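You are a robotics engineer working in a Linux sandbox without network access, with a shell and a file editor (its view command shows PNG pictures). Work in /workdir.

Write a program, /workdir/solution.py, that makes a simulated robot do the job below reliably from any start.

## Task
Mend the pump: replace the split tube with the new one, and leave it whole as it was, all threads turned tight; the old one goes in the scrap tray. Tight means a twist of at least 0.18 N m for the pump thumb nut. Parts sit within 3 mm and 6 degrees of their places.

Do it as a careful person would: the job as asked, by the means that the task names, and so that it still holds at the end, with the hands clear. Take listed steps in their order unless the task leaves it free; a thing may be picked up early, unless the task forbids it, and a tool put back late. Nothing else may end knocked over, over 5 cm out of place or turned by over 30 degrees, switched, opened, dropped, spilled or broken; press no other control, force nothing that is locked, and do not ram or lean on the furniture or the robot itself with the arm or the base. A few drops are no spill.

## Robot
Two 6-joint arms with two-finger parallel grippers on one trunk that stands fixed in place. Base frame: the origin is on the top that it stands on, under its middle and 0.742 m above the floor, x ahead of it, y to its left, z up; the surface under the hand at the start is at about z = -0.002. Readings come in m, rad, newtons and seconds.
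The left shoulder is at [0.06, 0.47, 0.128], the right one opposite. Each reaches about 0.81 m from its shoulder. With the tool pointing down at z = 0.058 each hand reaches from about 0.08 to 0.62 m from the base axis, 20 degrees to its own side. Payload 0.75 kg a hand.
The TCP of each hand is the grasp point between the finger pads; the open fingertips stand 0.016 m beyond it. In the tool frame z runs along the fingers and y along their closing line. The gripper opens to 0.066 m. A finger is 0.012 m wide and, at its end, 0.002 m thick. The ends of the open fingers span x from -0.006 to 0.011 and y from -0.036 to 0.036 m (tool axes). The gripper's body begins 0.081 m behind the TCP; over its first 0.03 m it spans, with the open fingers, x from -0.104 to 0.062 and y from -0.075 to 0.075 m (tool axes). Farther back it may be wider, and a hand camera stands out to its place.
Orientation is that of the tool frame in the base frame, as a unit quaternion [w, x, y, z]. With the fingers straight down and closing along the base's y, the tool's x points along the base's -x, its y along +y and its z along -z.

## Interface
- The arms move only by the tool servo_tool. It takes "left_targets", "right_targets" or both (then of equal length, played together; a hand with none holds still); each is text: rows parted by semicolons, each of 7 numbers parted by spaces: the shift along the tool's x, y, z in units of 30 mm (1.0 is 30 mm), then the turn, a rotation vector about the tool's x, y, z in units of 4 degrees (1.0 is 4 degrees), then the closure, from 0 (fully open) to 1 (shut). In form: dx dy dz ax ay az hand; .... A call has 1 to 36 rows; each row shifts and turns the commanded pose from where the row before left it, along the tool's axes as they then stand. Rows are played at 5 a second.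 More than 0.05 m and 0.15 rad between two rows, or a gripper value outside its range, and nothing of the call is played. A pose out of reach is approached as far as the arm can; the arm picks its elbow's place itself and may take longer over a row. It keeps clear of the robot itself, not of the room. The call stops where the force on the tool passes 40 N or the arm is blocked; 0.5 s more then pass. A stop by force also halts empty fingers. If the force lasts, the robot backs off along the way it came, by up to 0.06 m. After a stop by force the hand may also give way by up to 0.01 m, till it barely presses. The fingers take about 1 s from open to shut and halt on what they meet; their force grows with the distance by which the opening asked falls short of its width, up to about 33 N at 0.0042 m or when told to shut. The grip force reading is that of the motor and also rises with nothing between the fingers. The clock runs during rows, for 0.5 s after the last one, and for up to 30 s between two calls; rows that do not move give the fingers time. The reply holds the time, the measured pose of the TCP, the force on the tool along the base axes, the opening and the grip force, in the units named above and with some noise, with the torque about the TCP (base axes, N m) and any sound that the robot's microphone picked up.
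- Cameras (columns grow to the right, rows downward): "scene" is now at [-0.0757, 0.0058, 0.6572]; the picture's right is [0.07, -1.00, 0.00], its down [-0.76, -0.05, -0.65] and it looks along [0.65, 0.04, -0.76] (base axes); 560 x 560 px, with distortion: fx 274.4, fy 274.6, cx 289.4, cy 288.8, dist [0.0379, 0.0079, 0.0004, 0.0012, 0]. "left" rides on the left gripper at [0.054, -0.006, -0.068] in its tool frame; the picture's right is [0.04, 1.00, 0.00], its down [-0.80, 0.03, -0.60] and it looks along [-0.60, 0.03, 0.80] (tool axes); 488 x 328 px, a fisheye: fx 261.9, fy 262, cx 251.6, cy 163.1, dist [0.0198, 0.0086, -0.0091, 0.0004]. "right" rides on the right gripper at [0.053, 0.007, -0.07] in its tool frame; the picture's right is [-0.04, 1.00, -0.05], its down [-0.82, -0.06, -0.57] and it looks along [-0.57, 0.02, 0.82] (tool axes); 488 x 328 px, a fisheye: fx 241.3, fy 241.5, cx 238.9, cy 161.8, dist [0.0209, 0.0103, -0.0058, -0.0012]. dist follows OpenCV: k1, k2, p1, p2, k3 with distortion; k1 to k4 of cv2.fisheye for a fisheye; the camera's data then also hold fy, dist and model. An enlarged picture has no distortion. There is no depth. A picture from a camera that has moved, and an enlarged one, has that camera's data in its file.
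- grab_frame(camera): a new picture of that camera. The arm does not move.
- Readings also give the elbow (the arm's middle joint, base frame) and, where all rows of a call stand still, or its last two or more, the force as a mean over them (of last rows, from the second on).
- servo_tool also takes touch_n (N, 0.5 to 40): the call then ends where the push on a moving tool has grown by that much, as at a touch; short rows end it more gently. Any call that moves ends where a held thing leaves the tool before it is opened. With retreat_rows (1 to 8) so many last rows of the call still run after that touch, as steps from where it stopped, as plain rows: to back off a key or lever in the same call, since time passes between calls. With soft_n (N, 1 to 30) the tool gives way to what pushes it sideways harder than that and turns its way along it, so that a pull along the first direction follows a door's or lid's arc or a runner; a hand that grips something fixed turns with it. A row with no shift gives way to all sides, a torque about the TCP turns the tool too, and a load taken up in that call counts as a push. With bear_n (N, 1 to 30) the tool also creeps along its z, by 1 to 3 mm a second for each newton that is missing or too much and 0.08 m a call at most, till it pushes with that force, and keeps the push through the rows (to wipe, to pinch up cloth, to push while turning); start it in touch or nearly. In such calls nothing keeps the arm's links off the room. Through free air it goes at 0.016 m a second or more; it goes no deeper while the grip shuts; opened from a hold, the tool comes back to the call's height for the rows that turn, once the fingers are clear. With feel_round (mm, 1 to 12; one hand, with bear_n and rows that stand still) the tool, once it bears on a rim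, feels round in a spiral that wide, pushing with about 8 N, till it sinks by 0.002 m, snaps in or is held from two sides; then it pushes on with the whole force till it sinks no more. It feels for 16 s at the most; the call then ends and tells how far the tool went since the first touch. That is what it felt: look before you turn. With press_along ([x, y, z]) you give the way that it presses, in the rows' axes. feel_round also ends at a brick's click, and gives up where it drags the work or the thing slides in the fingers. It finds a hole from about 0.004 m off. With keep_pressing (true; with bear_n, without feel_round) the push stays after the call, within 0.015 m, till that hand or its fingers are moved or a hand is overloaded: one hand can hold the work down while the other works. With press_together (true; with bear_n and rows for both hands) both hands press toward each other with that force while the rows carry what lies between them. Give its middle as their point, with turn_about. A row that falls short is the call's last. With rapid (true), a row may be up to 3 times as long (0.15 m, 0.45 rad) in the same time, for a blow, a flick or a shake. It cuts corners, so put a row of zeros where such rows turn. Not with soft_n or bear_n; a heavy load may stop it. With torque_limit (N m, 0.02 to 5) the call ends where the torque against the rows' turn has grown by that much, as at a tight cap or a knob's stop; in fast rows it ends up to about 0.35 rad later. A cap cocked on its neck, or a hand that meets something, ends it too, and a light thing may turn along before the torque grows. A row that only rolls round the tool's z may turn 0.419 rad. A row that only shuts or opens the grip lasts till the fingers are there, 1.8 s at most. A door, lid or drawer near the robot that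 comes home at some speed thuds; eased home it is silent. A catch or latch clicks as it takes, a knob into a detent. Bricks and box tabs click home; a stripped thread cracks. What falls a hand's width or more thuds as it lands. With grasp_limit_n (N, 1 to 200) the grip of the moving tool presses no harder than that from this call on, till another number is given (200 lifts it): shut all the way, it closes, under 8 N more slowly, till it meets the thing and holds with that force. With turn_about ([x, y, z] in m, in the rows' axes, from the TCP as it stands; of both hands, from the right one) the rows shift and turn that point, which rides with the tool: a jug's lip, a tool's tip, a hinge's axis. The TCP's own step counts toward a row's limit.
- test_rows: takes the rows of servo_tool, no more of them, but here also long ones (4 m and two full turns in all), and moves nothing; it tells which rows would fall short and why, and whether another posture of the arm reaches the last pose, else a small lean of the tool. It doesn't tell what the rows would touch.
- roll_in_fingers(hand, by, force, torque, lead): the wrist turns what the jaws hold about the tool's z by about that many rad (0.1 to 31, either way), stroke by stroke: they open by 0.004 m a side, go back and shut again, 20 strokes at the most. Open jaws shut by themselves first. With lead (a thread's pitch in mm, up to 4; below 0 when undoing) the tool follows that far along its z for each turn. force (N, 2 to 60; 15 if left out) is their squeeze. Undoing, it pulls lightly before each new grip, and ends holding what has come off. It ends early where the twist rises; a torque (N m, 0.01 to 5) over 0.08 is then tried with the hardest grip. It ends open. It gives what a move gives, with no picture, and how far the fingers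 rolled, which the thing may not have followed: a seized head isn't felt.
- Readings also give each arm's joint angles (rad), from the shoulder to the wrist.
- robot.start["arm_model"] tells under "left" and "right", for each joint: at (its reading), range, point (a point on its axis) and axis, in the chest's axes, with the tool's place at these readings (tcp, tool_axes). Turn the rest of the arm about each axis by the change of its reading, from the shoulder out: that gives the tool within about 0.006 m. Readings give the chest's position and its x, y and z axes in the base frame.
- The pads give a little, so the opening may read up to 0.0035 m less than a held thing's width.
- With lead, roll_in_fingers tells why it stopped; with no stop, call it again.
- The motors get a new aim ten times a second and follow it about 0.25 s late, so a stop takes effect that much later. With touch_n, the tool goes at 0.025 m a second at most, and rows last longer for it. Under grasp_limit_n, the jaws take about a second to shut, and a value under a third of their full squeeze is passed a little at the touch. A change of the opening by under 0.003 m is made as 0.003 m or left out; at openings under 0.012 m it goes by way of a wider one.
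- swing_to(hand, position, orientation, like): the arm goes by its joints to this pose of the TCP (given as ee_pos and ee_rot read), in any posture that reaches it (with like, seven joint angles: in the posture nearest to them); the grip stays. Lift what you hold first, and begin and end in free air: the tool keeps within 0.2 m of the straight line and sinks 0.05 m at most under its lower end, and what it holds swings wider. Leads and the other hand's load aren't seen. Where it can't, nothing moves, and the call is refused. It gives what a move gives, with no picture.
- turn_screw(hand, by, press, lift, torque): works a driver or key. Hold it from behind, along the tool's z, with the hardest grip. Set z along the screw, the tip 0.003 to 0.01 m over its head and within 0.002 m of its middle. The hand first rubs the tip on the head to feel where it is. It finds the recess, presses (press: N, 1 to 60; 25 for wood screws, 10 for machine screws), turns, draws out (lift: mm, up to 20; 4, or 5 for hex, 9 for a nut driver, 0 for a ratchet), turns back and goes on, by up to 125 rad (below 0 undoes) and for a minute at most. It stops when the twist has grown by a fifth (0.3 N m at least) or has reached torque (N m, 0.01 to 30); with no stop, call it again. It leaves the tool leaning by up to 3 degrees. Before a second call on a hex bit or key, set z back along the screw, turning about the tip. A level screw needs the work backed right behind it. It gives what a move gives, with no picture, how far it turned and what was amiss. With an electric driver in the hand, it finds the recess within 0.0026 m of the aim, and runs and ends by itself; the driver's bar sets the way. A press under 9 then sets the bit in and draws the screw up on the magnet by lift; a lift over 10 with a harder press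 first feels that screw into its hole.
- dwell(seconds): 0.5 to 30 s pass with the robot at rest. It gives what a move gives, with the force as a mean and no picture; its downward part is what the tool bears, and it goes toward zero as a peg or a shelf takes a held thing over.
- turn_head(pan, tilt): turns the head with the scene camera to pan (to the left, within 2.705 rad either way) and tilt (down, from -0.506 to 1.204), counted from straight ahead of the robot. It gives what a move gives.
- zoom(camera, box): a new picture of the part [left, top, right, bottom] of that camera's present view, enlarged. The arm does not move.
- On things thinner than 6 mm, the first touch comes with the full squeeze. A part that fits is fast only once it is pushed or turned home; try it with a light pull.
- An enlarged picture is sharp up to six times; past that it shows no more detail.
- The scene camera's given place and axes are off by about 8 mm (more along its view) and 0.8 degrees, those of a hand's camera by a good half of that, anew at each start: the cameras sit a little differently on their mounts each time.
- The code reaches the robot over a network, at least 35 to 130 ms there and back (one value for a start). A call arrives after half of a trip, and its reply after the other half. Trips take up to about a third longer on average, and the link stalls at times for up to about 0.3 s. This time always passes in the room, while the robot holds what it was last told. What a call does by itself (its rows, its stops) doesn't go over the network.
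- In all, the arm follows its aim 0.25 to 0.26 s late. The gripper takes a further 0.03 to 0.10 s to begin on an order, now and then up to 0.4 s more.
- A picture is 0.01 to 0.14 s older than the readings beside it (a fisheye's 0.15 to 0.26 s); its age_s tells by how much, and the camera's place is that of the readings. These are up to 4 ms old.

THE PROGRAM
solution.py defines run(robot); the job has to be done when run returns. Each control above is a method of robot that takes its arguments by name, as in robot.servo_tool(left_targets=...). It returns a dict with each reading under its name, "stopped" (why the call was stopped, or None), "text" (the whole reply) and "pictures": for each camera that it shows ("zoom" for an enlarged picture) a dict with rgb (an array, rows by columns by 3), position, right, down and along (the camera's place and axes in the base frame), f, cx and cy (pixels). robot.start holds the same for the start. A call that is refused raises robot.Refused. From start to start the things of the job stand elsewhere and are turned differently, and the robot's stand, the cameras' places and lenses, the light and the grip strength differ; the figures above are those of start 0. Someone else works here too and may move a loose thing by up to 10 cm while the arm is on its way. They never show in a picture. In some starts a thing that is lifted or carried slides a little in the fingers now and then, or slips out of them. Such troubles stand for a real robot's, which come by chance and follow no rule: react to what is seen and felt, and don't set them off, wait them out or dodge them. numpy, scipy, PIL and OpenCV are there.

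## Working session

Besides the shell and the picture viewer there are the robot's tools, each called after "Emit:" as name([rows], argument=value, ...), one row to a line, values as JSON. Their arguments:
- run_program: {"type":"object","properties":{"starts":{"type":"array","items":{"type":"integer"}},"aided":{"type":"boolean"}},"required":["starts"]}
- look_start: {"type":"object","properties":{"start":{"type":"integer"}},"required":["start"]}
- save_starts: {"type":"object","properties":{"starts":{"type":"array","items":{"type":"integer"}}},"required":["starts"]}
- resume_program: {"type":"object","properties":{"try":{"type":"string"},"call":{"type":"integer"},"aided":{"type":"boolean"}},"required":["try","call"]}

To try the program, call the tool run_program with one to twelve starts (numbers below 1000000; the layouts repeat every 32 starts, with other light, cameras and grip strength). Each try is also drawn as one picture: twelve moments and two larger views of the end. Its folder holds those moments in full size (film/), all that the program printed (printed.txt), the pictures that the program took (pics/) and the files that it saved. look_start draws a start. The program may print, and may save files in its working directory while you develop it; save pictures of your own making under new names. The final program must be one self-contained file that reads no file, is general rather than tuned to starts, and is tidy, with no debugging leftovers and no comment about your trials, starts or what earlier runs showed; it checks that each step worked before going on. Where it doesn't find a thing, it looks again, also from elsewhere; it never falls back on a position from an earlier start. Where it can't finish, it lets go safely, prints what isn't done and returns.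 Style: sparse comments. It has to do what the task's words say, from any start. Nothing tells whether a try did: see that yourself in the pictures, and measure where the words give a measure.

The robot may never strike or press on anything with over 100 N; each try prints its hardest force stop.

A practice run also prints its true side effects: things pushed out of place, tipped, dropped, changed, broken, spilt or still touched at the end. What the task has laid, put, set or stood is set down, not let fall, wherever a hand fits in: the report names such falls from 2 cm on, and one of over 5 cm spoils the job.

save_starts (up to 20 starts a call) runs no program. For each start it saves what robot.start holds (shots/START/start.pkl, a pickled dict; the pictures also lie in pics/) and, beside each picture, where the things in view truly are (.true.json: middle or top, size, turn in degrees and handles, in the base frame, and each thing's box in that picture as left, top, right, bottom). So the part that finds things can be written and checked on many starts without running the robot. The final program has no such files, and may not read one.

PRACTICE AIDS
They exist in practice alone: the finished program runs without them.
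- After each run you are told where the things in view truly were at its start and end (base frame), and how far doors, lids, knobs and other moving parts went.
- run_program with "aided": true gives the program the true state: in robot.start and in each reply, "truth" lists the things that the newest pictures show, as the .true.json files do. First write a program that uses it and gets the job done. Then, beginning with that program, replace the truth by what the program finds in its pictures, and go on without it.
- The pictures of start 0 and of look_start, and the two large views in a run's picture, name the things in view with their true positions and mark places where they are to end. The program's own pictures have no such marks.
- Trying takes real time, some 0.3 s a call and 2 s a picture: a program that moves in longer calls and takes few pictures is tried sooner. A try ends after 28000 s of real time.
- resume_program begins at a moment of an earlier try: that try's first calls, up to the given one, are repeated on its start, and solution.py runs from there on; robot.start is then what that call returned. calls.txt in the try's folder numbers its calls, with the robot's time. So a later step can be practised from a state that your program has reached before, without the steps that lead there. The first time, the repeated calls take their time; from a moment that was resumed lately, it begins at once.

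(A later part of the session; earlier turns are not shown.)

```bash
cd /workdir && cat dev/p5_world.py
```

```text
# ---------------------------------------------------------------- what is where

class Part:
    """A thing with a shape. Its holder is an arm, the pump, the tray or nothing."""

    period, scaled, good = 2 * np.pi, True, 0.52

    def __init__(self, name, plan, holder=None, seat=(0, 0, 0)):
        self.name, self.plan, self.holder, self.seat_mm = name, plan, holder, np.array(seat)
        self.local, self.expected = None, np.eye(4)

    def resize(self, scale):
        self.mm = scale * MM if self.scaled else MM
        self.shape, self.seat = build(self.plan, self.mm / MM), shift(*self.seat_mm * self.mm)
        self.corners = np.vstack([solid.v for solid in self.shape if solid.weight])
        self.middle = (self.corners.min(0) + self.corners.max(0)) / 2
        self.radius = norm((self.corners - self.middle)[:, :2]).max()

    def pose(self):
        return self.holder.pose() @ self.local if self.holder else self.local

    def put(self, holder, T=None):
        T = self.pose() if T is None else T
        self.holder, self.local = holder, inv(holder.pose()) @ T if holder else T

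    def forget(self):
        if self.local is not None:
            self.expected, self.holder, self.local = self.pose() @ shift(*self.middle), None, None

    def standing(self, spot, yaw):
        return pose(rz(yaw), spot) @ shift(*-self.middle[:2])


class Pump(Part):
    good = 0.42


class Tray(Part):
    period, scaled = np.pi, False


class Piece(Part):
    """A part that is handled. In mm: where the fingertips go, its width there, the lift that frees it."""

    turns, leans = np.arange(0, 360, 30), (0, -5, 5, -10, 10, -15, 15, -20, 20)
    lead_in = lean_on = (0, 0)

    def grasp(self, turn, lean):
        at = pose(rz(turn * DEG) @ DOWN @ rotv([0, lean * DEG, 0]), np.array(self.tips) * self.mm)
        return at @ shift(z=-TIP)

    def opening(self):
        return self.width * self.mm + 0.014


class Nut(Piece):
    period, leans = np.pi / 6, (0,)
    tips, width, free, home = (0, 0, 4), 26, 15.5, 8.5


class Cover(Piece):
    period = np.pi
    tips, width, free, home = (0, 0, 7.5), 22, 20, 1.5


class Tube(Piece):
    turns, lead_in, lean_on = (0, 180), (0, -1), (0, 2)
    tips, width, free, home = (0, -52.7, 20), 6, 19.3, 1.8


class Head:
    def __init__(self, link):
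        self.side, self.lens = 'scene', link.last['pictures']['scene']
        self.place, self.fix = camera_pose(self.lens), np.zeros(6)
        self.mount = np.eye(4)

    def pose(self):
        return nudged(self.place, self.fix)

    def camera(self):
        return self.pose()


class Sight:
    """The result of one fit, which counts once it is accepted."""

    def __init__(self, eye, fix, places, score, scores):
        self.eye, self.fix, self.places, self.score, self.scores = eye, fix, places, score, scores

    def accept(self):
        self.eye.fix = self.fix
        for part, local in self.places.items():
            part.local = local


class World:
    TILE = 0.14
    SWAY = spread(1.5, 1.5, 0.4, 0.4)

    def __init__(self, robot):
        self.link = Link(robot)
        self.head, self.left, self.right = Head(self.link), Arm(self.link, 'left'), Arm(self.link, 'right')
        self.arms = [self.left, self.right]
        self.pump = Pump('pump', pump_plan() + board_plan())
        self.cover = Cover('cover', cover_plan(), self.pump, (0, 0, 18.6))
        self.nuts = [Nut(name, nut_plan(), self.pump, (x, 0, 23)) for name, x in (('left nut', -STUD), ('right nut', STUD))]
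        self.old = Tube('split tube', tube_plan(TAN, BROWN), self.pump)
        self.new = Tube('new tube', tube_plan(WHITE, CREAM))
        self.tray = Tray('scrap tray', tray_plan())
        self.parts = [self.pump, self.tray, self.cover, *self.nuts, self.old, self.new]
        self.resize(1.03)

    def resize(self, scale):
        self.scale, self.leaflet = scale, build(leaflet_plan(), scale)
        for part in self.parts:
            part.resize(scale)
            if part.holder is self.pump:
                part.local = pose(None if part.local is None else part.local[:3, :3], part.seat[:3, 3])

    def known(self):
        lost = [part for part in self.parts if part.local is None]
        return [part for part in self.parts if part not in lost and part.holder not in lost]

    def held_by(self, holder):
        return [part for part in self.parts if part.holder is holder]

    def from_seat(self, part):
        return inv(self.pump.pose() @ part.seat) @ part.pose()

    def height(self, part):
        return self.from_seat(part)[2, 3]

    def inset(self, part, solid, point):
        """How far a point lies inside the outline of a slab of that part."""
        P = apply(inv(part.pose()), point)[..., :2]
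        return np.minimum(P - solid.v.min(0)[:2], solid.v.max(0)[:2] - P).min(-1)

    def ground(self, xy):
        """The point there on the tray's floor, the board or the table."""
        point, board = np.r_[xy[:2], 0], self.pump.shape[-1]
        for part, slab in ((self.tray, self.tray.shape[0]), (self.pump, board)):
            if part.local is not None and self.inset(part, slab, point) > 0:
                return point + [0, 0, part.pose()[2, 3] + slab.v[:, 2].max() + slab.r]
        table = board.v[:, 2].min() - board.r
        return point + [0, 0, -table if self.pump.local is None else self.pump.pose()[2, 3] + table]

    def room(self, points, without):
        """At least how far each point is from the head's post, the leaflet and the other parts."""
        room = norm(points[..., :2]) - 0.045
        things = [(part.pose(), part.shape) for part in self.known() if part is not without]
        for T, shape in things + [(self.pump.pose(), self.leaflet)]:
            P = apply(inv(T), points)
            for solid in shape:
                near = norm(P - solid.centre) - solid.reach < room
                if solid.weight and near.any():
                    room[near] = np.minimum(room[near], (P[near] @ solid.n.T + solid.d).max(1))
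        return room

    def zoom(self, eye, points, margin=0.05):
        """An enlarged picture that shows these points as far as the camera does."""
        P = apply(inv(eye.camera()), points)
        xy = np.clip(P[:, :2] / np.maximum(P[:, 2:], 0.01), [-1.1, -0.7], [1.1, 0.7])
        low, high = xy.min(0) - margin, xy.max(0) + margin
        mid, half = (low + high) / 2, np.clip((high - low) / 2, 0.05, 0.8)
        c = lens_pixels(eye.lens, mid + half * np.array([[-1, -1], [-1, 1], [1, -1], [1, 1]]))
        height, width = eye.lens['rgb'].shape[:2]
        frame = np.clip([c[:2, 0].max(), c[::2, 1].max(), c[2:, 0].min(), c[1::2, 1].min()], 0, [width, height] * 2)
        return View(self.link('zoom', camera=eye.side, box=[int(round(v)) for v in frame])['pictures']['zoom'])

    def picture(self, eye, parts, margin=0.05):
        return self.zoom(eye, np.vstack([apply(part.pose(), part.corners) for part in parts]), margin)

    def measure(self, eye, view, loose, sway=None, also=(), **search):
        """Fit the loose parts (each with its spread) and the camera (with its sway) to a picture."""
        parts = self.known()
        shapes = [part.shape for part in parts] + [build(fingers_plan(arm.gap())) for arm in self.arms]
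        rest = {other: other.pose() for other in self.arms}
        bare = nudged(eye.pose(), -eye.fix)
        fix, sway = (eye.fix, np.zeros(6)) if sway is None else (np.zeros(6), sway)
        sigma = np.array([sway, *loose.values()])

        def locals_of(x):
            moves = (x.reshape(-1, 6) * sigma)[1:]
            pivots = [shift(*(inv(p.local)[:3, 3] if p.holder in self.arms else p.middle)) for p in loose]
            return {part: part.local @ at @ twist(d) @ inv(at) for part, d, at in zip(loose, moves, pivots)}

        def place(x):
            moved, frames = locals_of(x), {**rest, None: np.eye(4), eye: nudged(bare, fix + x[:6] * sway)}
            for part in parts:
                frames[part] = frames[part.holder] @ moved.get(part, part.local)
            to_camera = inv(frames[eye] @ eye.mount)
            return [to_camera @ frames[thing] for thing in parts + self.arms]

        wanted = {part: parts.index(part) for part in (*loose, *also)}
        try:
            x, edges = fit(view, shapes, place, list(wanted.values()), sigma.size, **search)
        except Trouble:
            return Sight(eye, eye.fix, {}, 0, dict.fromkeys(loose, 0))
        scores = {part: edges.score([wanted[part]] + [wanted[p] for p in also if p.holder is part]) for part in loose}
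        strain = 0.02 * max(np.abs(x[:6]).max() - 3, 0)
        sight = Sight(eye, fix + x[:6] * sway, locals_of(x), edges.score() - strain, scores)
        debug_fit(self, sight, edges, place(x), x.reshape(-1, 6) * sigma)  # DEV
        return sight

    def refind(self, eye, view, part, doubt, least=0):
        """Fit one part, and what sits on it, from farther off; gives the score."""
        first, sights = part.local, []
        round_part, sway = isinstance(part, Nut), spread(0, 8 if eye is self.head else 2, 0, 0)
        for turn in (0, part.period / 2) if round_part else (0,):
            part.local = first @ pose(rz(turn))
            sights.append(self.measure(eye, view, {part: doubt}, sway, self.held_by(part), search=70,
                                       turns=(0,) if round_part else np.arange(-3, 4) * 3 * DEG,
                                       growths=(0.94, 1, 1.06)))
        part.local = first
        best = max(sights, key=lambda sight: sight.score)
        if best.score > max(least, part.good):
            best.accept()
        return best.score

    def look_at(self, eye, part, doubt):
        """Measure a part by itself; tells whether it was seen."""
        distance = norm(apply(part.pose(), part.middle) - eye.camera()[:3, 3])
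        view = self.picture(eye, [part], 0.025 / distance)
        sight = self.measure(eye, view, {part: doubt}, self.SWAY)
        least = max(sight.score, part.good)
        if sight.score < 0.7 and self.refind(eye, view, part, 2 * doubt, least) > least:
            return True
        if sight.score > part.good:
            sight.accept()
        return sight.score > part.good

    def look_at_pump(self, arm, part, doubt):
        """Measure a part against the pump in one picture; tells whether both were seen."""
        others = [other for other in self.held_by(self.pump) if other is not part]
        view = self.picture(arm, [self.pump, part, *others])
        for again in (False, True):
            loose = {self.pump: spread(0.8, 0, 0, 0.5), part: doubt}
            sight = max((self.measure(arm, view, loose, self.SWAY, others, steady=steady) for steady in (6, 0)),
                        key=lambda sight: sight.score + sight.scores[part])
            poor = [thing for thing in (self.pump, part) if sight.scores[thing] < thing.good + 0.04 - 0.14 * again]
            if not poor:
                sight.accept()
                return True
            for thing in () if again else poor:
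                self.refind(arm, view, thing, spread(6, 0, 0, 3) if thing is self.pump else 3 * doubt)
        return False

    def guesses(self, eye, part, spot):
        """Poses around a spot in which the part matches a picture, each with its score."""
        group, eye.fix = [part] + self.held_by(part), np.zeros(6)
        shapes = [member.shape for member in group]
        square = np.array([[-1, -1, 0], [-1, 1, 0], [1, -1, 0], [1, 1, 0]])
        view, camera = self.zoom(eye, spot + square * (self.TILE / 2 + part.radius)), eye.camera()
        wanted = range(len(group))
        for ground, shape in ((self.pump, self.pump.shape[-1:]), (self.tray, self.tray.shape)):
            if ground is not part and ground.local is not None:
                group, shapes = group + [ground], shapes + [shape]
        reach = 0.6 * self.TILE * view.f / apply(inv(camera), spot)[2]
        for yaw in yaw_of(part.expected) + np.arange(0, part.period - 0.01, 10 * DEG) - part.period / 2:
            part.put(None, part.standing(spot, yaw))
            poses = [inv(camera) @ member.pose() for member in group]
            edges = Edges(view, shapes, poses, wanted, 6)
            score, moved = edges.slide(poses, reach)
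            a, b = (camera[:3, :3] @ view.rays(uv.mean(0)) for uv in (edges.project(poses)[0], moved))
            drop = spot[2] + max(part.middle[2], 0) - camera[2, 3]
            yield score, shift(*drop * (b / b[2] - a / a[2])) @ part.pose()

    def search(self, eye, part, spot):
        """Look for a part around a spot."""
        try:
            guesses = sorted(self.guesses(eye, part, spot), key=lambda guess: -guess[0])
        except Trouble:
            guesses = []
        debug('search', part.name, spot * 1e3, [(round(float(s), 2), round(yaw_of(T) / DEG)) for s, T in guesses[:6]])  # DEV
        best, tried = (part.good, None), []
        for score, T in guesses:
            if score < max(0.15, 0.7 * guesses[0][0]) or best[0] > 0.78 or len(tried) == 3:
                break
            if any(norm(miss(T, other) / spread(30, 30, 1, 35)) < 1 for other in tried):
                continue
            tried.append(T)
            part.local, middle = None, apply(T, part.middle)
            if part is self.pump or self.room(middle[None], part)[0] > 0:
                part.local = part.standing(self.ground(middle), yaw_of(T))
                score = self.refind(eye, self.picture(eye, [part]), part, spread(15, 0, 0, 8))
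                best = max(best, (score, part.local), key=lambda found: found[0])
        part.local = best[1]
        return part.local is not None

    def tiles(self, near):
        spots = [np.array([x, y]) * self.TILE + [0.11, 0] for x in range(4) for y in range(-3, 4)]
        return [near] + sorted(spots, key=lambda spot: norm(spot - near))

    def calibrate_mount(self, arm):
        """Find the hand camera's true place from the open fingers in its picture."""
        tips = [(x, y, z) for x in (-0.02, 0.015) for y in (-0.04, 0.04) for z in (-0.01, 0.025)]
        view = self.zoom(arm, apply(arm.pose(), tips))
        sigma = spread(2.5, 5, 0.25, 0.25)
        x, edges = fit(view, [build(fingers_plan(arm.gap()))], lambda x: [inv(arm.told_mount @ twist(x * sigma))],
                       [0], 6, search=40, growths=(0.88, 0.94, 1, 1.06, 1.12))
        debug('mount', arm.side, edges.score(), x * sigma / spread(1, 1, 1, 1))  # DEV
        if edges.score() > 0.6:
            arm.mount = arm.told_mount @ twist(x * sigma)
        return edges.score() > 0.6

    def calibrate(self, sights):
        """Joint offsets, the pump's place and the parts' size from several views of the pump."""
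        first, sigma = self.pump.local, np.r_[np.array([1, 0.7, 0.7, 3, 2, 4]) * DEG, [2 * MM] * 3]
        errors = {self.left: slice(5, 14), self.right: slice(14, 23), self.head: slice(23, 29)}

        def adopt(x):
            self.pump.local = nudged(first, np.r_[x[:3] * 0.03, 0, 0, x[3] * 0.1])
            self.head.place = camera_pose(self.head.lens) @ twist(x[errors[self.head]] * spread(5, 9, 0.5, 0.5))
            for arm in self.arms:
                arm.offsets, arm.base[:3] = np.split(x[errors[arm]] * sigma, [6])
            return 1.03 + 0.04 * x[4]

        def residuals(x):
            scale, out = adopt(x), [x]
            for eye, q, T in sights:
                seen = self.pump.local @ pose(T[:3, :3], T[:3, 3] * scale)
                if eye is self.head:
                    pump = self.head.place @ inv(seen) @ self.pump.local
                    out.append(miss(pump, self.pump.local) / spread(1.5, 1.5, 0.5, 0.2))
                else:
                    out.append(miss(seen @ inv(eye.mount), eye.pose(q)) / spread(0.6, 0.6, 0.3, 0.2))
            return np.concatenate(out)

        for eye in errors:
            eye.fix = np.zeros(6)
        solution = least_squares(residuals, np.zeros(29), loss='soft_l1', max_nfev=30, ftol=1e-4)
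        self.resize(adopt(solution.x))
        debug('calibrated', self.scale, self.left.offsets / DEG, self.right.offsets / DEG, self.pump.local[:3, 3] * 1e3, 'res', np.abs(solution.fun[29:]).reshape(-1, 6).max(1))  # DEV
```

```bash
cd /workdir && cat dev/p1_math.py dev/p3_shapes.py dev/p4_arm.py
```

```text
"""Replace the tube of a roller pump: nuts off, cover off, tubes swapped, cover on, nuts tight."""
import cv2
import numpy as np
from scipy.optimize import least_squares
from scipy.spatial import ConvexHull
from scipy.spatial.transform import Rotation

MM = 1e-3
DEG = np.pi / 180
DOWN = np.diag([-1.0, 1.0, -1.0])


class Trouble(Exception):
    """A step did not work."""


# ---------------------------------------------------------------- poses

def pose(R=None, p=(0, 0, 0)):
    T = np.eye(4)
    if R is not None:
        T[:3, :3] = R
    T[:3, 3] = p
    return T


def shift(x=0.0, y=0.0, z=0.0):
    return pose(None, (x, y, z))


def rotv(v):
    return cv2.Rodrigues(np.array(v, float))[0]


def logr(T):
    return Rotation.from_matrix(T[:3, :3]).as_rotvec()


def rz(angle):
    return rotv([0, 0, angle])


def inv(T):
    return pose(T[:3, :3].T, -T[:3, :3].T @ T[:3, 3])


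def apply(T, points):
    return np.asarray(points) @ T[:3, :3].T + T[:3, 3]


def twist(x):
    return pose(rotv(x[3:6]), x[:3])


def untwist(T):
    return np.r_[T[:3, 3], logr(T)]


def nudged(T, x):
    return pose(rotv(x[3:6]) @ T[:3, :3], T[:3, 3] + x[:3])


def miss(goal, T):
    return np.r_[goal[:3, 3] - T[:3, 3], logr(goal[:3, :3] @ T[:3, :3].T)]


def norm(v):
    return np.linalg.norm(v, axis=-1)


def unit(v):
    return v / np.maximum(norm(v), 1e-12)[..., None]


def wrap(angle):
    return (angle + np.pi) % (2 * np.pi) - np.pi


def yaw_of(T):
    return np.arctan2(T[1, 0], T[0, 0])


def tilt_of(T):
    return np.arccos(np.clip(T[2, 2], -1, 1))


def spread(side, up, tilt, turn):
    """Standard deviations of a pose, given in mm and degrees."""
    return np.array([side * MM, side * MM, up * MM, tilt * DEG, tilt * DEG, turn * DEG])


# ---------------------------------------------------------------- shapes (mm, at nominal size)

GREY, DARK, BLUE, BLACK = (215, 215, 220), (62, 62, 74), (62, 92, 160), (45, 45, 48)
BRASS, WHITE, CREAM, TAN = (210, 175, 40), (245, 245, 248), (250, 245, 225), (205, 175, 125)
ORANGE, BROWN, RED = (235, 125, 85), (175, 125, 70), (215, 60, 65)
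STUD = 52


def box(x, y, z, r, colour, **more):
    x, y, z = ((min(v) + r, max(v) - r) for v in (x, y, z))
    return [(a, b, c) for a in x for b in y for c in z], r, colour, more


def rod(a, b, radius, r, colour, sides=24, **more):
    a, b = np.array(a, float), np.array(b, float)
    w = unit(b - a)
    u = unit(np.cross(w, [0, 0, 1] if abs(w[2]) < 0.9 else [1, 0, 0]))
    t = np.arange(sides)[:, None] * 2 * np.pi / sides
    ring = (radius - r) * (1 + (np.pi / sides) ** 2 / 3) * (np.cos(t) * u + np.sin(t) * np.cross(w, u))
    return np.r_[a + r * w + ring, b - r * w + ring], r, colour, more


def build(plan, scale=1.0):
    return [Solid(np.array(p) * MM * scale, r * MM * scale, colour, **more) for p, r, colour, more in plan]


def pump_plan():
    """Origin on the top face under the rotor, x through the studs, y from the tube's bar to its bend."""
    plan = [box((-64.9, 64.9), (-60.05, 60.05), (-50.5, 0), 3, GREY),
            box((-62.5, 62.5), (-60.25, -57), (-22.5, -2.2), 0, (30, 85, 130), weight=0.5),
            box((-18.5, 18.5), (-59.3, -56.3), (-0.5, 8.5), 0.5, DARK)]
    for m in (-1, 1):
        plan += [box((m * 35.9, m * 46.3), (-42.6, 1), (-0.5, 18.4), 0.5, DARK),
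                 box((m * 40.6, m * 46.3), (-59.3, -42.6), (-0.5, 18.4), 0.5, DARK),
                 rod((m * STUD, 0, 0), (m * STUD, 0, 18), 8.3, 0.3, DARK),
                 rod((m * STUD, 0, 18), (m * STUD, 0, 37.4), 2.7, 0.5, (190, 190, 200), 12, weight=0.6)]
    plan.append(rod((0, 0, 0), (0, 0, 16.35), 11.15, 0.5, ORANGE))
    for a in np.array([90, 210, 330]) * DEG:
        x, y = 16.5 * np.cos(a), 16.5 * np.sin(a)
        spoke = np.array(box((0, 17), (-3, 3), (14, 16.35), 0, ORANGE)[0]) @ rz(a).T
        plan += [rod((x, y, 0), (x, y, 14), 7, 0.5, GREY, 12, weight=0), (spoke, 0, ORANGE, dict(weight=0))]
    for k in range(8):
        plan.append(([(r * np.cos(a), r * np.sin(a), z) for a in (k * np.pi / 8, (k + 1) * np.pi / 8)
                      for r in (36.2, 43.7) for z in (0, 18.4)], 0, DARK, {}))
    return plan


def board_plan():
    return [box((-334, 334), (-102, 139), (-61, -50), 0.5, BLUE, weight=0)]


def cover_plan():
    return [box((-63.1, 63.1), (-47.3, 46.2), (0, 4.5), 0, (70, 90, 98), alpha=0.72),
            rod((0, 0, 3.3), (0, 0, 18.8), 11, 1.2, (58, 56, 72))]


def nut_plan():
    lobe = [(-15, 12.2), (-5.5, 13), (5.5, 13), (15, 12.2)]
    plan = [([rz((first + a + b) * DEG) @ [r, 0, z] for a in range(0, 360, 90) for b, r in lobe for z in (4, 13.4)],
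             0, BRASS, {}) for first in (0, 30, 60)]
    return plan + [rod((0, 0, 0), (0, 0, 4), 8, 0, BRASS, 12, weight=0.3),
                   rod((0, 0, -0.1), (0, 0, 13.5), 3.2, 0, (170, 140, 50), 12)]


def tray_plan():
    half = [(75, -73), (75, 73), (68, 80), (-68, 80)]
    rim = np.array(half + [(-x, -y) for x, y in half])
    floor = [(*0.95 * corner, z) for corner in rim for z in (0, 4)]
    section = ((0.92, 0), (0.95, 0), (1, 24.5), (0.96, 24.5))
    walls = [[(*k * corner, z) for corner in ends for k, z in section] for ends in zip(rim, np.roll(rim, 1, 0))]
    return [(points, 0, RED, dict(shade=0)) for points in [floor] + walls]


def tube_plan(bar, hose):
    plan = [box((-39.75, 39.75), (-55.8, -42.9), (0, 17.3), 0.8, bar),
            box((-14.7, 14.7), (-55.8, -49.6), (16.5, 31.15), 0.8, bar)]
    bend = [(30.6 * np.cos(a), 30.6 * np.sin(a), 4.6) for a in np.arange(9) * np.pi / 8]
    path = [(30.6, -42.9, 4.6)] + bend + [(-30.6, -42.9, 4.6)]
    plan += [rod(a, b, 4.5, 0, hose, 12) for a, b in zip(path, path[1:])]
    return plan + [rod((x, -55.8, 7.3), (x, -70.6, 7.3), 3.6, 0.5, bar, 12) for x in (-30.6, 30.6)]


def leaflet_plan():
    """The room behind the board, where the leaflet leans."""
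    return [([(x, y, z) for x in (-300, 300) for y, z in ((152, -61), (290, 200), (500, 200), (500, -61))], 0, WHITE, {})]


def hand_points(gap):
    """Points on the outside of an open hand, in the tool's frame."""
    side = gap / MM / 2
    finger = [(x, side + y, z) for xs, y, z in (((-2, 8), 2, 16), ((-9, 12), 11, -4), ((-17, 16), 20, -24),
                                                ((-25, 21), 32, -50)) for x in xs]
    body = [(-30, 75, -81), (30, 75, -81), (-65, 30, -81), (-104, 25, -81), (-104, 25, -120), (70, 20, -55)]
    return np.vstack([np.array(finger + body) * [1, m, 1] for m in (-1, 1)]) * MM


def fingers_plan(gap):
    plan = []
    for m in (-1, 1):
        wedge = [(x, y, 16) for x in (-2.38, 7.63) for y in (-0.06, 1.52)]
        wedge += [(-25.39, 6.39, -48), (-25.39, 30.8, -48), (15.42, 3.97, -24), (15.42, 19.81, -24)]
        root = box((-17, 21), (6, 40), (-75, -22), 0, BLACK)[0]
        plan += [((np.array(points) + [0, gap / MM / 2, 0]) * [1, m, 1], 0, BLACK, dict(weight=weight))
                 for points, weight in ((wedge, 1), (root, 0))]
    return plan


# ---------------------------------------------------------------- arms

JOINTS = [0, 1, 3, 4, 5, 6]
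FULL_GAP = 0.066
TIP = 0.016


class Link:
    """The robot, with its latest readings."""

    def __init__(self, robot):
        self.robot, self.last = robot, robot.start

    def __call__(self, name, **arguments):
        try:
            reply = getattr(self.robot, name)(**arguments)
        except self.robot.Refused as refusal:
            raise Trouble(f'{name} was refused: {refusal}')
        if 'left_ee_pos' in reply:
            self.last = reply
        return reply


class Chain:
    def __init__(self, model, chest):
        self.at = np.array(model['at'])[JOINTS]
        self.point = np.array(model['point'])[JOINTS] + chest
        self.axis = unit(np.array(model['axis'])[JOINTS])
        axes = Rotation.from_matrix(np.array(model['tool_axes']).T).as_matrix()
        self.home = pose(axes, np.array(model['tcp']) + chest)
        self.shoulder = self.point[1]
        self.wrist = apply(inv(self.home), self.point[4])
        self.sense = np.sign(self.axis[5] @ axes[:, 2])
        self.axis[5], self.point[5] = self.sense * axes[:, 2], self.home[:3, 3]

    def forward(self, q):
        T, axes, points = np.eye(4), [], []
        for axis, point, angle in zip(self.axis, self.point, q - self.at):
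            axes.append(T[:3, :3] @ axis)
            points.append(apply(T, point))
            R = rotv(axis * angle)
            T = T @ pose(R, point - R @ point)
        T = T @ self.home
        return T, np.vstack([np.cross(axes, T[:3, 3] - np.array(points)).T, np.array(axes).T])

    def stretch(self, T):
        return norm(apply(T, self.wrist) - self.shoulder)

    def inverse(self, T, q=None):
        fresh = q is None
        if fresh:
            now, then = (apply(P, self.wrist) - self.shoulder for P in (T, self.home))
            swing = wrap(np.arctan2(now[1], now[0]) - np.arctan2(then[1], then[0]))
            q = np.array([self.at[0] + swing * self.axis[0, 2], 0.3, 1.3, 0, 1.5, 0])
            F, J = self.forward(q)
            q[5] = wrap(yaw_of(T) - yaw_of(F)) * np.sign(J[5, 5])
        for _ in range(40):
            F, J = self.forward(q)
            error = miss(T, F)
            if np.abs(error).max() < 1e-6:
                break
            d = np.linalg.solve(J.T @ J + 1e-6 * np.eye(6), J.T @ error)
            q = q + d * min(1, 0.25 / max(np.abs(d).max(), 1e-9))
        return wrap(q) if fresh else q


class Arm:
    """One arm. Its poses are true ones: the readings corrected by what its camera has seen."""

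    STRETCH = 0.597
    SAG = 0.008
    # A fading shake of the wrist, which frees its joints from their friction.
    DITHER = np.outer([1, -0.8, 0.6, -0.4, 0.2, 0], [0, 0, 0, 0.02, 0.02, 0.02])

    def __init__(self, link, side):
        start = link.last
        self.link, self.side, self.sign = link, side, 1 if side == 'left' else -1
        self.chain = Chain(start['arm_model'][side], np.array(start['chest position']))
        self.lens = start['pictures'][side]
        self.told_mount = inv(self.read()) @ camera_pose(self.lens)
        self.mount = self.told_mount
        self.offsets, self.base, self.fix = np.zeros(6), np.zeros(6), np.zeros(6)
        self.aim = self.joints()
        self.closure = 0.0

    def reading(self, name):
        return self.link.last[f'{self.side}_{name}']

    def read(self):
        w, x, y, z = self.reading('ee_rot')
        return pose(Rotation.from_quat([x, y, z, w]).as_matrix(), self.reading('ee_pos'))

    def gap(self):
        return self.reading('finger_gap')

    def torque(self):
        """The twist against a forward roll of the hand."""
        return -self.read()[:3, 2] @ self.reading('torque')

    def joints(self):
        q = np.array(self.reading('joint angles'))[JOINTS]
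        T, J = self.chain.forward(q)
        w = np.array([100, 100, 100, 1, 1, 1])
        return q + np.linalg.solve(J.T @ (w[:, None] * J) + np.eye(6), J.T @ (w * miss(self.read(), T)))

    def pose(self, q=None):
        q = self.joints() if q is None else q
        return nudged(self.chain.forward(q + self.offsets)[0], self.base + self.fix)

    def camera(self):
        return self.pose() @ self.mount

    def solve(self, T, near=None):
        T = nudged(T, -self.base - self.fix)
        over = max(0.0, self.chain.stretch(T) - self.STRETCH)
        T[:3, 3] -= over * unit(apply(T, self.chain.wrist) - self.chain.shoulder) * [1.1, 1.1, 0]
        if near is not None:
            return self.chain.inverse(T, near + self.offsets) - self.offsets
        return wrap(self.chain.inverse(T) - self.offsets)

    def facing(self, p, turn=0.0):
        """Fingers down at a point, with the wrist turned that far from its middle."""
        d = np.asarray(p) - self.chain.shoulder
        return pose(rz(np.arctan2(d[1], d[0]) - turn) @ DOWN, p)

    def turned(self):
        return self.chain.sense * (self.joints() + self.offsets)[5]

    def posture(self, tools):
        """The stretch of the arm and the turn of the wrist for an array of tool poses."""
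        d = tools[..., :3, :3] @ self.chain.wrist + tools[..., :3, 3] - self.chain.shoulder
        heading = np.arctan2(-tools[..., 0, 1], tools[..., 1, 1])
        return norm(d), wrap(np.arctan2(d[..., 1], d[..., 0]) - heading)

    def send(self, aims, **options):
        """Play joint aims as rows of tool steps; tells whether a limit of torque ended them."""
        steps, q = [], self.aim
        for aim in aims:
            d = untwist(inv(self.chain.forward(q)[0]) @ self.chain.forward(aim)[0])
            angle = max(norm(d[3:]), abs(aim[5] - q[5]))
            count = int(max(norm(d[:3]) / 0.045, angle / (0.14 if (aim - q)[:5].any() else 0.41))) + 1
            steps += [q + (aim - q) * (k + 1) / count for k in range(count)]
            q = aim
        for first in range(0, len(steps), 36):
            rows, T = [], self.chain.forward(self.aim)[0]
            for aim in steps[first:first + 36]:
                N = self.chain.forward(aim)[0]
                row = np.r_[untwist(inv(T) @ N) / np.repeat([0.03, 4 * DEG], 3), self.closure]
                rows.append(' '.join(f'{v:.5f}' for v in row))
                T = N
            reply = self.link('servo_tool', **{f'{self.side}_targets': ';'.join(rows)}, **options)
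            self.aim = aim
            if reply['stopped'] or 'out of reach' in reply['text']:
                self.aim = self.joints()
                if 'torque grew' in str(reply['stopped']):
                    return True
                raise Trouble(f"the {self.side} arm stopped: {reply['stopped'] or 'out of reach'}")
        return False

    def go(self, *goals, step=0.035, rest=1, dither=False):
        """Straight lines through the goals."""
        q, T, aims = self.aim, self.pose(self.aim), []
        for goal in goals:
            begin, end = q, self.solve(goal)
            roll = abs(end[5] - q[5])
            angle = max(norm(miss(goal, T)[3:]), roll + abs(end[0] - q[0]) * (roll > 1.5))
            count = int(max(norm(goal[:3, 3] - T[:3, 3]) / step, angle / 0.13)) + 1
            for t in np.arange(1, count + 1) / count:
                blend = begin + t * (end - begin)
                q = self.solve(pose(self.pose(blend)[:3, :3], (T + t * (goal - T))[:3, 3]), blend)
                aims.append(q)
            T = goal
        self.send(aims + (list(q + self.DITHER) if dither else [q] * rest))

    def trim(self, error, point, gain):
        """The change of aim that moves a point of the tool by the error, with shoulder and wrist alone."""
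        T, J = self.chain.forward(self.joints() + self.offsets)
        J[:3] += np.cross(J[3:].T, T[:3, :3] @ point).T
        free, w, dq = [1, 3, 4, 5], 1 / spread(0.1, 0.3, 1.2, 0.3), np.zeros(6)
        dq[free] = np.linalg.lstsq(w[:, None] * J[:, free], w * error, rcond=None)[0]
        return gain * dq

    def settle(self, goal, allowed, point=(0, 0, TIP), tries=5):
        """Bring a point of the tool to its place; tells whether it was there already."""
        at = shift(*point)
        for attempt in range(tries):
            error = miss(goal @ at, self.pose() @ at)
            debug('settle', error / spread(1, 1, 1, 1), (self.aim - self.joints()) * 1e3)  # DEV
            e = np.abs(error / allowed)
            if max(norm(e[:2]), e[2], norm(e[3:5]), e[5]) < 1:
                return attempt == 0
            aim = self.aim.copy()
            if error[2] > allowed[2]:
                aim[1] = min(aim[1], self.joints()[1] - self.SAG)
            self.send(aim + self.trim(error, point, 0.7 if norm(error[:3]) > 2 * MM else 0.4) + self.DITHER)
        return False

    def relax(self):
        self.send([self.joints()])

    def height(self):
        return self.pose()[2, 3]

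    def lag(self):
        """How far the command lies below the hand."""
        return self.height() - self.pose(self.aim)[2, 3]

    def rise(self, height, step=0.008):
        self.go(shift(z=height) @ self.pose(self.aim), step=step, rest=0)

    def dip(self, depth):
        """Go down by the shoulder alone, so that no other joint slips sideways."""
        self.send([self.aim - np.eye(6)[1] * depth / self.chain.forward(self.aim)[1][2, 1]])

    def bear(self, lead):
        """Set how far the shoulder's command lies below it: about a newton for each mm beyond its friction."""
        lever = -self.chain.forward(self.aim)[1][2, 1]
        self.dip(lead - lever * (self.aim - self.joints())[1])

    def lower(self, depth, step=0.003, straight=True):
        """Go down by that much; tells False if the hand comes to bear on something first."""
        goal, free_lag = self.height() - depth, max(self.lag(), 0.007)
        while self.height() > goal:
            if self.lag() > free_lag + 1.2 * step:
                return False
            before = self.height()
            if straight:
                self.rise(-step)
            else:
                self.dip(step)
            if before - self.height() > 0.7 * step:
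                free_lag = min(self.lag(), 0.015)
            debug('lower', (before - self.height()) * 1e3, 'lag', self.lag() * 1e3, 'xy', (self.pose() @ shift(z=TIP))[:2, 3] * 1e3, 'F', self.reading('wrist_force'))  # DEV
        return True

    def wiggle(self, size, drift=0):
        """Swelling and fading circles of the wrist, while the aim drifts."""
        t = np.linspace(0, 1, 22)[:, None]
        a = 7 * np.pi * t
        circles = np.c_[0 * a, 0 * a, 0 * a, np.cos(a), np.sin(a), np.sin(1.6 * a)]
        self.send(self.aim + np.minimum(3 * t, 1) * drift + size * np.sin(np.pi * t) * circles)

    def roll(self, angle, step=0.4, **options):
        count = int(abs(angle) / step) + 1
        angles = self.chain.sense * angle * np.arange(1, count + 1) / count
        return self.send(self.aim + np.outer(angles, np.eye(6)[5]), **options)

    def rolled(self):
        return self.chain.sense * self.aim[5]

    def roll_to(self, angle, step=0.4, **options):
        return angle != self.rolled() and self.roll(angle - self.rolled(), step, **options)

    def grip(self, gap, **options):
        self.closure = float(np.clip(1 - gap / FULL_GAP, 0, 1))
        self.send([self.aim] * 3, **options)
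        return self.gap()
```

```bash
cd /workdir && cat dev/p2_vision.py; cat dev/t10.py; cat mk.sh; cat dev/t11.py
```

```text
# ---------------------------------------------------------------- fitting shapes to pictures

# Colours count for more than brightness, which changes with the hand's shadow.
VIVID = (1.6 * np.eye(3) - 0.7 / 3).astype(np.float32)


class Solid:
    """Convex hull of some points, grown by a rounding radius."""

    def __init__(self, points, radius, colour, weight=1.0, alpha=1.0, shade=0.28):
        self.v, self.r = np.array(points, float), radius
        self.colour, self.weight, self.alpha, self.shade = colour @ VIVID, weight, alpha, shade
        hull = ConvexHull(self.v)
        eq = hull.equations
        edges = np.array([(*np.delete(corners, k), f, g)
                          for f, (corners, others) in enumerate(zip(hull.simplices, hull.neighbors))
                          for k, g in enumerate(others) if f < g and eq[f, :3] @ eq[g, :3] < 0.9999])
        self.ends, self.sides = edges[:, :2], eq[edges[:, 2:], :3]
        eq = eq[np.unique(np.round(eq[:, :3], 4) + 0.0, axis=0, return_index=True)[1]]
        self.n, self.d = eq[:, :3], eq[:, 3] - radius
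        self.centre = self.v.mean(0)
        self.reach = norm(self.v - self.centre).max() + 2 * radius

    def hit(self, eye, rays):
        to = self.centre - eye
        near = np.flatnonzero(to @ to - (rays @ to) ** 2 < self.reach ** 2)
        slope = rays[near] @ self.n.T
        t = -(self.n @ eye + self.d) / np.where(np.abs(slope) < 1e-12, 1e-12, slope)
        enter = np.where(slope < 0, t, -np.inf)
        ok = (enter.max(1) < np.where(slope < 0, np.inf, t).min(1)) & (enter.max(1) > 0)
        return near[ok], enter[ok].max(1), self.n[enter[ok].argmax(1)]

    def outline(self, eye, pitch):
        a, b = self.v[self.ends[:, 0]], self.v[self.ends[:, 1]]
        front = np.einsum('ekj,ej->ek', self.sides, eye - a) > self.r
        rim = front[:, 0] != front[:, 1]
        crease = front.all(1) & ((self.sides[:, 0] * self.sides[:, 1]).sum(1) < 0.6)
        e = np.flatnonzero(rim | crease)
        arc = np.r_[0, np.cumsum(norm(unit(a[e] - eye) - unit(b[e] - eye)))]
        at = np.interp(np.arange(pitch / 2, arc[-1] - 1e-9, pitch), arc, np.arange(len(arc)))
        e = e[at.astype(int)]
        points = a[e] + at[:, None] % 1 * (b - a)[e]
        mid = unit(self.sides[e].sum(1))
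        out = unit(np.cross((b - a)[e], points - eye))
        out *= np.where((out * mid).sum(1) < 0, -1, 1)[:, None]
        self.tag = np.c_[e, at % 1]  # DEV
        return points + self.r * np.where(rim[e, None], out, mid), out, np.where(rim[e], 1, 0.3) * self.weight


def camera_pose(picture):
    U, _, V = np.linalg.svd(np.column_stack([picture['right'], picture['down'], picture['along']]))
    return pose(U @ V, picture['position'])


def lens_pixels(picture, xy):
    xy = np.asarray(xy, float)
    r, k = np.maximum(norm(xy), 1e-9), picture.get('dist')
    if k is None:
        gain = np.ones_like(r)
    elif picture.get('model') == 'fisheye':
        t = np.arctan(r)
        gain = t * (1 + k[0] * t ** 2 + k[1] * t ** 4 + k[2] * t ** 6 + k[3] * t ** 8) / r
    else:
        gain = 1 + k[0] * r ** 2 + k[1] * r ** 4
    return xy * gain[..., None] * [picture['f'], picture.get('fy', picture['f'])] + [picture['cx'], picture['cy']]


class View:
    """An enlarged picture, which is a plain pinhole view."""

    def __init__(self, picture):
        self.rgb, self.f = picture['rgb'].astype(np.float32) @ VIVID, picture['f']
        self.c = np.array([picture['cx'], picture['cy']])
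        self.size = np.array(self.rgb.shape[1::-1])
        self.told = camera_pose(picture)
        self.blurred = {}

    def pixels(self, points):
        return points[..., :2] / np.maximum(points[..., 2:], 1e-4) * self.f + self.c

    def rays(self, uv):
        return unit(np.concatenate([(uv - self.c) / self.f, np.ones(np.shape(uv)[:-1] + (1,))], -1))

    def sample(self, uv, blur):
        if blur not in self.blurred:
            self.blurred[blur] = cv2.GaussianBlur(self.rgb, (0, 0), blur)
        return cv2.remap(self.blurred[blur], uv.astype(np.float32), None, cv2.INTER_LINEAR,
                         borderMode=cv2.BORDER_REPLICATE)


def trace(view, shapes, poses, uv):
    """Expected colour and depth at some pixels; the poses are in the camera's frame."""
    rays = view.rays(uv)
    depth, colour = np.full(len(rays), 9.0), np.full((len(rays), 3), 165.0)
    for opaque in (True, False):
        for shape, T in zip(shapes, poses):
            eye, local, up = inv(T)[:3, 3], rays @ T[:3, :3], view.told[2, :3] @ T[:3, :3]
            for solid in shape:
                if (solid.alpha == 1) != opaque:
                    continue
                k, t, n = solid.hit(eye, local)
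                ok = t < depth[k]
                lit = solid.colour * (1 - solid.shade * np.minimum(1 - n[ok] @ up, 1))[:, None]
                colour[k[ok]] += solid.alpha * (lit - colour[k[ok]])
                if opaque:
                    depth[k[ok]] = t[ok]
    return colour, depth


class Edges:
    """Points on the visible edges of the wanted shapes, with the colour step expected across each."""

    def __init__(self, view, shapes, poses, wanted, pitch=4.0):
        rows = []
        for i in wanted:
            T = poses[i]
            for solid in shapes[i]:
                if solid.weight:
                    P, N, w = solid.outline(inv(T)[:3, 3], pitch / view.f)
                    rows.append(np.c_[P, N, apply(T, P), N @ T[:2, :3].T, w, np.full(len(P), i)])
                    rows[-1] = np.c_[rows[-1], np.full(len(P), shapes[i].index(solid)), solid.tag]  # DEV
        A = np.vstack(rows)
        uv = view.pixels(A[:, 6:9])
        inside = (A[:, 8] > 0.01) & (uv > 3).all(1) & (uv < view.size - 4).all(1)
        A, uv = A[inside], uv[inside]
        n, k, far = unit(A[:, 9:11]), len(A), norm(A[:, 6:9])
        colour, depth = trace(view, shapes, poses, np.r_[uv + 2.5 * n, uv - 2.0 * n])
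        step = colour[:k] - colour[k:]
        ok = (np.minimum(depth[:k], depth[k:] + 6 * MM) > far * (1 - 5 / view.f) - 2 * MM) & (norm(step) > 22)
        if ok.sum() < 12:
            raise Trouble('nothing of it is in view')
        self.view, self.P, self.N, self.shape = view, A[ok, :3], A[ok, 3:6], A[ok, 12].astype(int)
        self.step, self.contrast = unit(step[ok]), norm(step[ok])
        self.w = A[ok, 11] * np.clip(self.contrast / 70, 0, 1)
        self.found = np.zeros(ok.sum())
        self.tag = A[ok, 13:]  # DEV

    def project(self, poses):
        T = np.array(poses)[self.shape]
        points = np.einsum('nij,nj->ni', T[:, :3, :3], self.P) + T[:, :3, 3]
        return self.view.pixels(points), unit(np.einsum('nij,nj->ni', T[:, :2, :3], self.N))

    def match(self, uv, n, reach, blur):
        """How far along its normal each edge lies in the picture, and how clearly it shows."""
        d = max(0.5, blur / 2)
        s = np.arange(-int(reach / d) - 2, int(reach / d) + 3) * d
        line = uv[:, None] + s[None, :, None] * n[:, None]
        beside = n[:, None, ::-1] * [1, -1] * 1.5 * max(1, blur)
        values = sum(self.view.sample(line + k * beside, blur) for k in (-1, 0, 1)) / 3
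        slope = (values[:, 2:] - values[:, :-2]) * 1.25 * np.hypot(blur, 1.0) / d
        g = np.einsum('nkc,nc->nk', slope, self.step)
        g *= np.clip(g / (norm(slope) + 1e-6), 0, 1)
        mid = g[:, 1:-1]
        strength = np.maximum(mid, 0) / (0.5 * self.contrast[:, None])
        peak = (mid >= g[:, 2:]) & (mid > g[:, :-2]) & (mid > 7)
        merit = peak * strength / (1 + strength) * np.exp(-(s[2:-2] / reach) ** 2)
        i, k = np.arange(len(uv)), merit.argmax(1)
        a, b, c = g[i, k], g[i, k + 1], g[i, k + 2]
        off = s[k + 2] + d * np.clip(0.5 * (a - c) / np.minimum(a - 2 * b + c, -1e-6), -0.5, 0.5)
        return off, peak[i, k] * np.clip(2 * strength[i, k] - 0.2, 0, 1)

    def slide(self, poses, reach, turns=(0,), growths=(1,)):
        """The shift, turn and growth in the picture that match best: its score and the moved points."""
        uv, n = self.project(poses)
        k = 3 if reach < 45 else 4
        small = cv2.GaussianBlur(self.view.rgb, (0, 0), 0.8 * k)[::k, ::k]
        G = np.concatenate([cv2.Sobel(small, -1, 1, 0), cv2.Sobel(small, -1, 0, 1)], 2) / 8
        G /= norm(G)[..., None] + 8
        d = np.arange(-int(reach / k) - 1, int(reach / k) + 2)
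        size = [cv2.getOptimalDFTSize(v + len(d)) for v in G.shape[:2]]
        spectrum = np.fft.rfft2(G, size, (0, 1))
        expected = np.c_[self.step * n[:, :1], self.step * n[:, 1:]] * (self.w / self.w.sum())[:, None]
        mid, best = uv.mean(0), (-1, uv)
        for turn in turns:
            for growth in growths:
                moved = (uv - mid) @ rz(turn)[:2, :2].T * growth + mid
                p = np.round(moved / k).astype(int)
                stamp = np.zeros(size + [6], np.float32)
                np.add.at(stamp, (p[:, 1] % size[0], p[:, 0] % size[1]), expected)
                score = np.fft.irfft2((spectrum * np.fft.rfft2(stamp, axes=(0, 1)).conj()).sum(2), size)[np.ix_(d, d)]
                y, x = np.unravel_index(score.argmax(), score.shape)
                if score[y, x] > best[0]:
                    best = (score[y, x], moved + [d[x] * k, d[y] * k])
        return best

    def score(self, shapes=None):
        w = self.w if shapes is None else self.w * np.isin(self.shape, shapes)
        return w @ self.found / (w.sum() + 2)


def fit(view, shapes, place, wanted, size, search=0, turns=(0,), growths=(1,), steady=0):
    """Fit x, which has a unit normal prior; place(x) gives the poses of the shapes in the camera's frame.

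    The last `steady` entries of x move only in the fine stages.
    """
    x, eye = np.zeros(size), np.eye(size)

    def linearise():
        uv, n = edges.project(place(x))
        return uv, n, np.stack([(edges.project(place(x + 1e-3 * d))[0] - uv) / 1e-3 for d in eye], -1)

    stages = [(10, 2.0), (6, 1.2), (3, 0.7), (2.5, 0.7)]
    if search:
        edges = Edges(view, shapes, place(x), wanted)
        goal = edges.slide(place(x), search, turns, growths)[1]
        for _ in range(3):
            uv, _, J = linearise()
            J = J.reshape(-1, size)
            x += np.linalg.solve(2 * J.T @ J / len(J) + eye, 2 * J.T @ (goal - uv).ravel() / len(J) - x)
        stages.insert(0, (16, 3.0))
    for reach, blur in stages:
        edges = Edges(view, shapes, place(x), wanted)
        _, n, J = linearise()
        J = np.einsum('nk,nkj->nj', n, J) * (np.arange(size) < size - steady * (reach > 5))
        for _ in range(3):
            off, seen = edges.match(*edges.project(place(x)), reach, blur)
            dx = np.zeros(size)
            for width in (1, 0.5, 0.3, 0.3):
                w = edges.w * seen / (1 + ((off - J @ dx) / (width * reach)) ** 2) ** 2 * 0.6 / reach
                dx = np.linalg.solve(J.T @ (w[:, None] * J) + eye, J.T @ (w * off) - x)
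                edges.found = seen * (np.abs(off - J @ dx) < 1.6)
            x += dx
    return x, edges


def trial(R):
    w=Repair(R); ok=w.persist(w.survey); compare(w); checkpoint(w,'s0')
    for k,(step,part,_) in enumerate(w.steps()):
        if ok: debug('STEP',step.__name__,part.name); ok=w.persist(step,part); checkpoint(w,f's{k+1}')
    w.persist(w.let_go); debug('ALL DONE' if ok else 'GAVE UP')
#!/bin/bash
# mk.sh run ck first last [trial] : build a resume program with the checkpoint embedded
python3 - "$@" <<'P'
import sys,base64,subprocess,re
run,ck,a,b=sys.argv[1:5]; t=sys.argv[5] if len(sys.argv)>5 else 'dev/t11.py'
data=open(f'/workdir/runs/{run}/ck_{ck}.pkl','rb').read()
open('/tmp/trial.py','w').write(f'import base64\nCK=base64.b64decode({base64.b64encode(data)!r})\nFIRST,LAST={a},{b}\n'+open(t).read())
subprocess.run(['python3','dev/build.py','/tmp/trial.py'])
print([l for l in open(f'/workdir/runs/{run}/debug.txt') if l.replace(' ','_').strip().endswith('CHECKPOINT_'+ck)])
P
def trial(R):
    w=restore(CK); ok=True
    for k,(step,part,_) in list(enumerate(w.steps()))[FIRST:LAST]:
        if ok: debug('STEP',step.__name__,part.name); ok=w.persist(step,part); checkpoint(w,f's{k+1}')
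    w.persist(w.let_go); debug('ALL DONE' if ok else 'GAVE UP')
```

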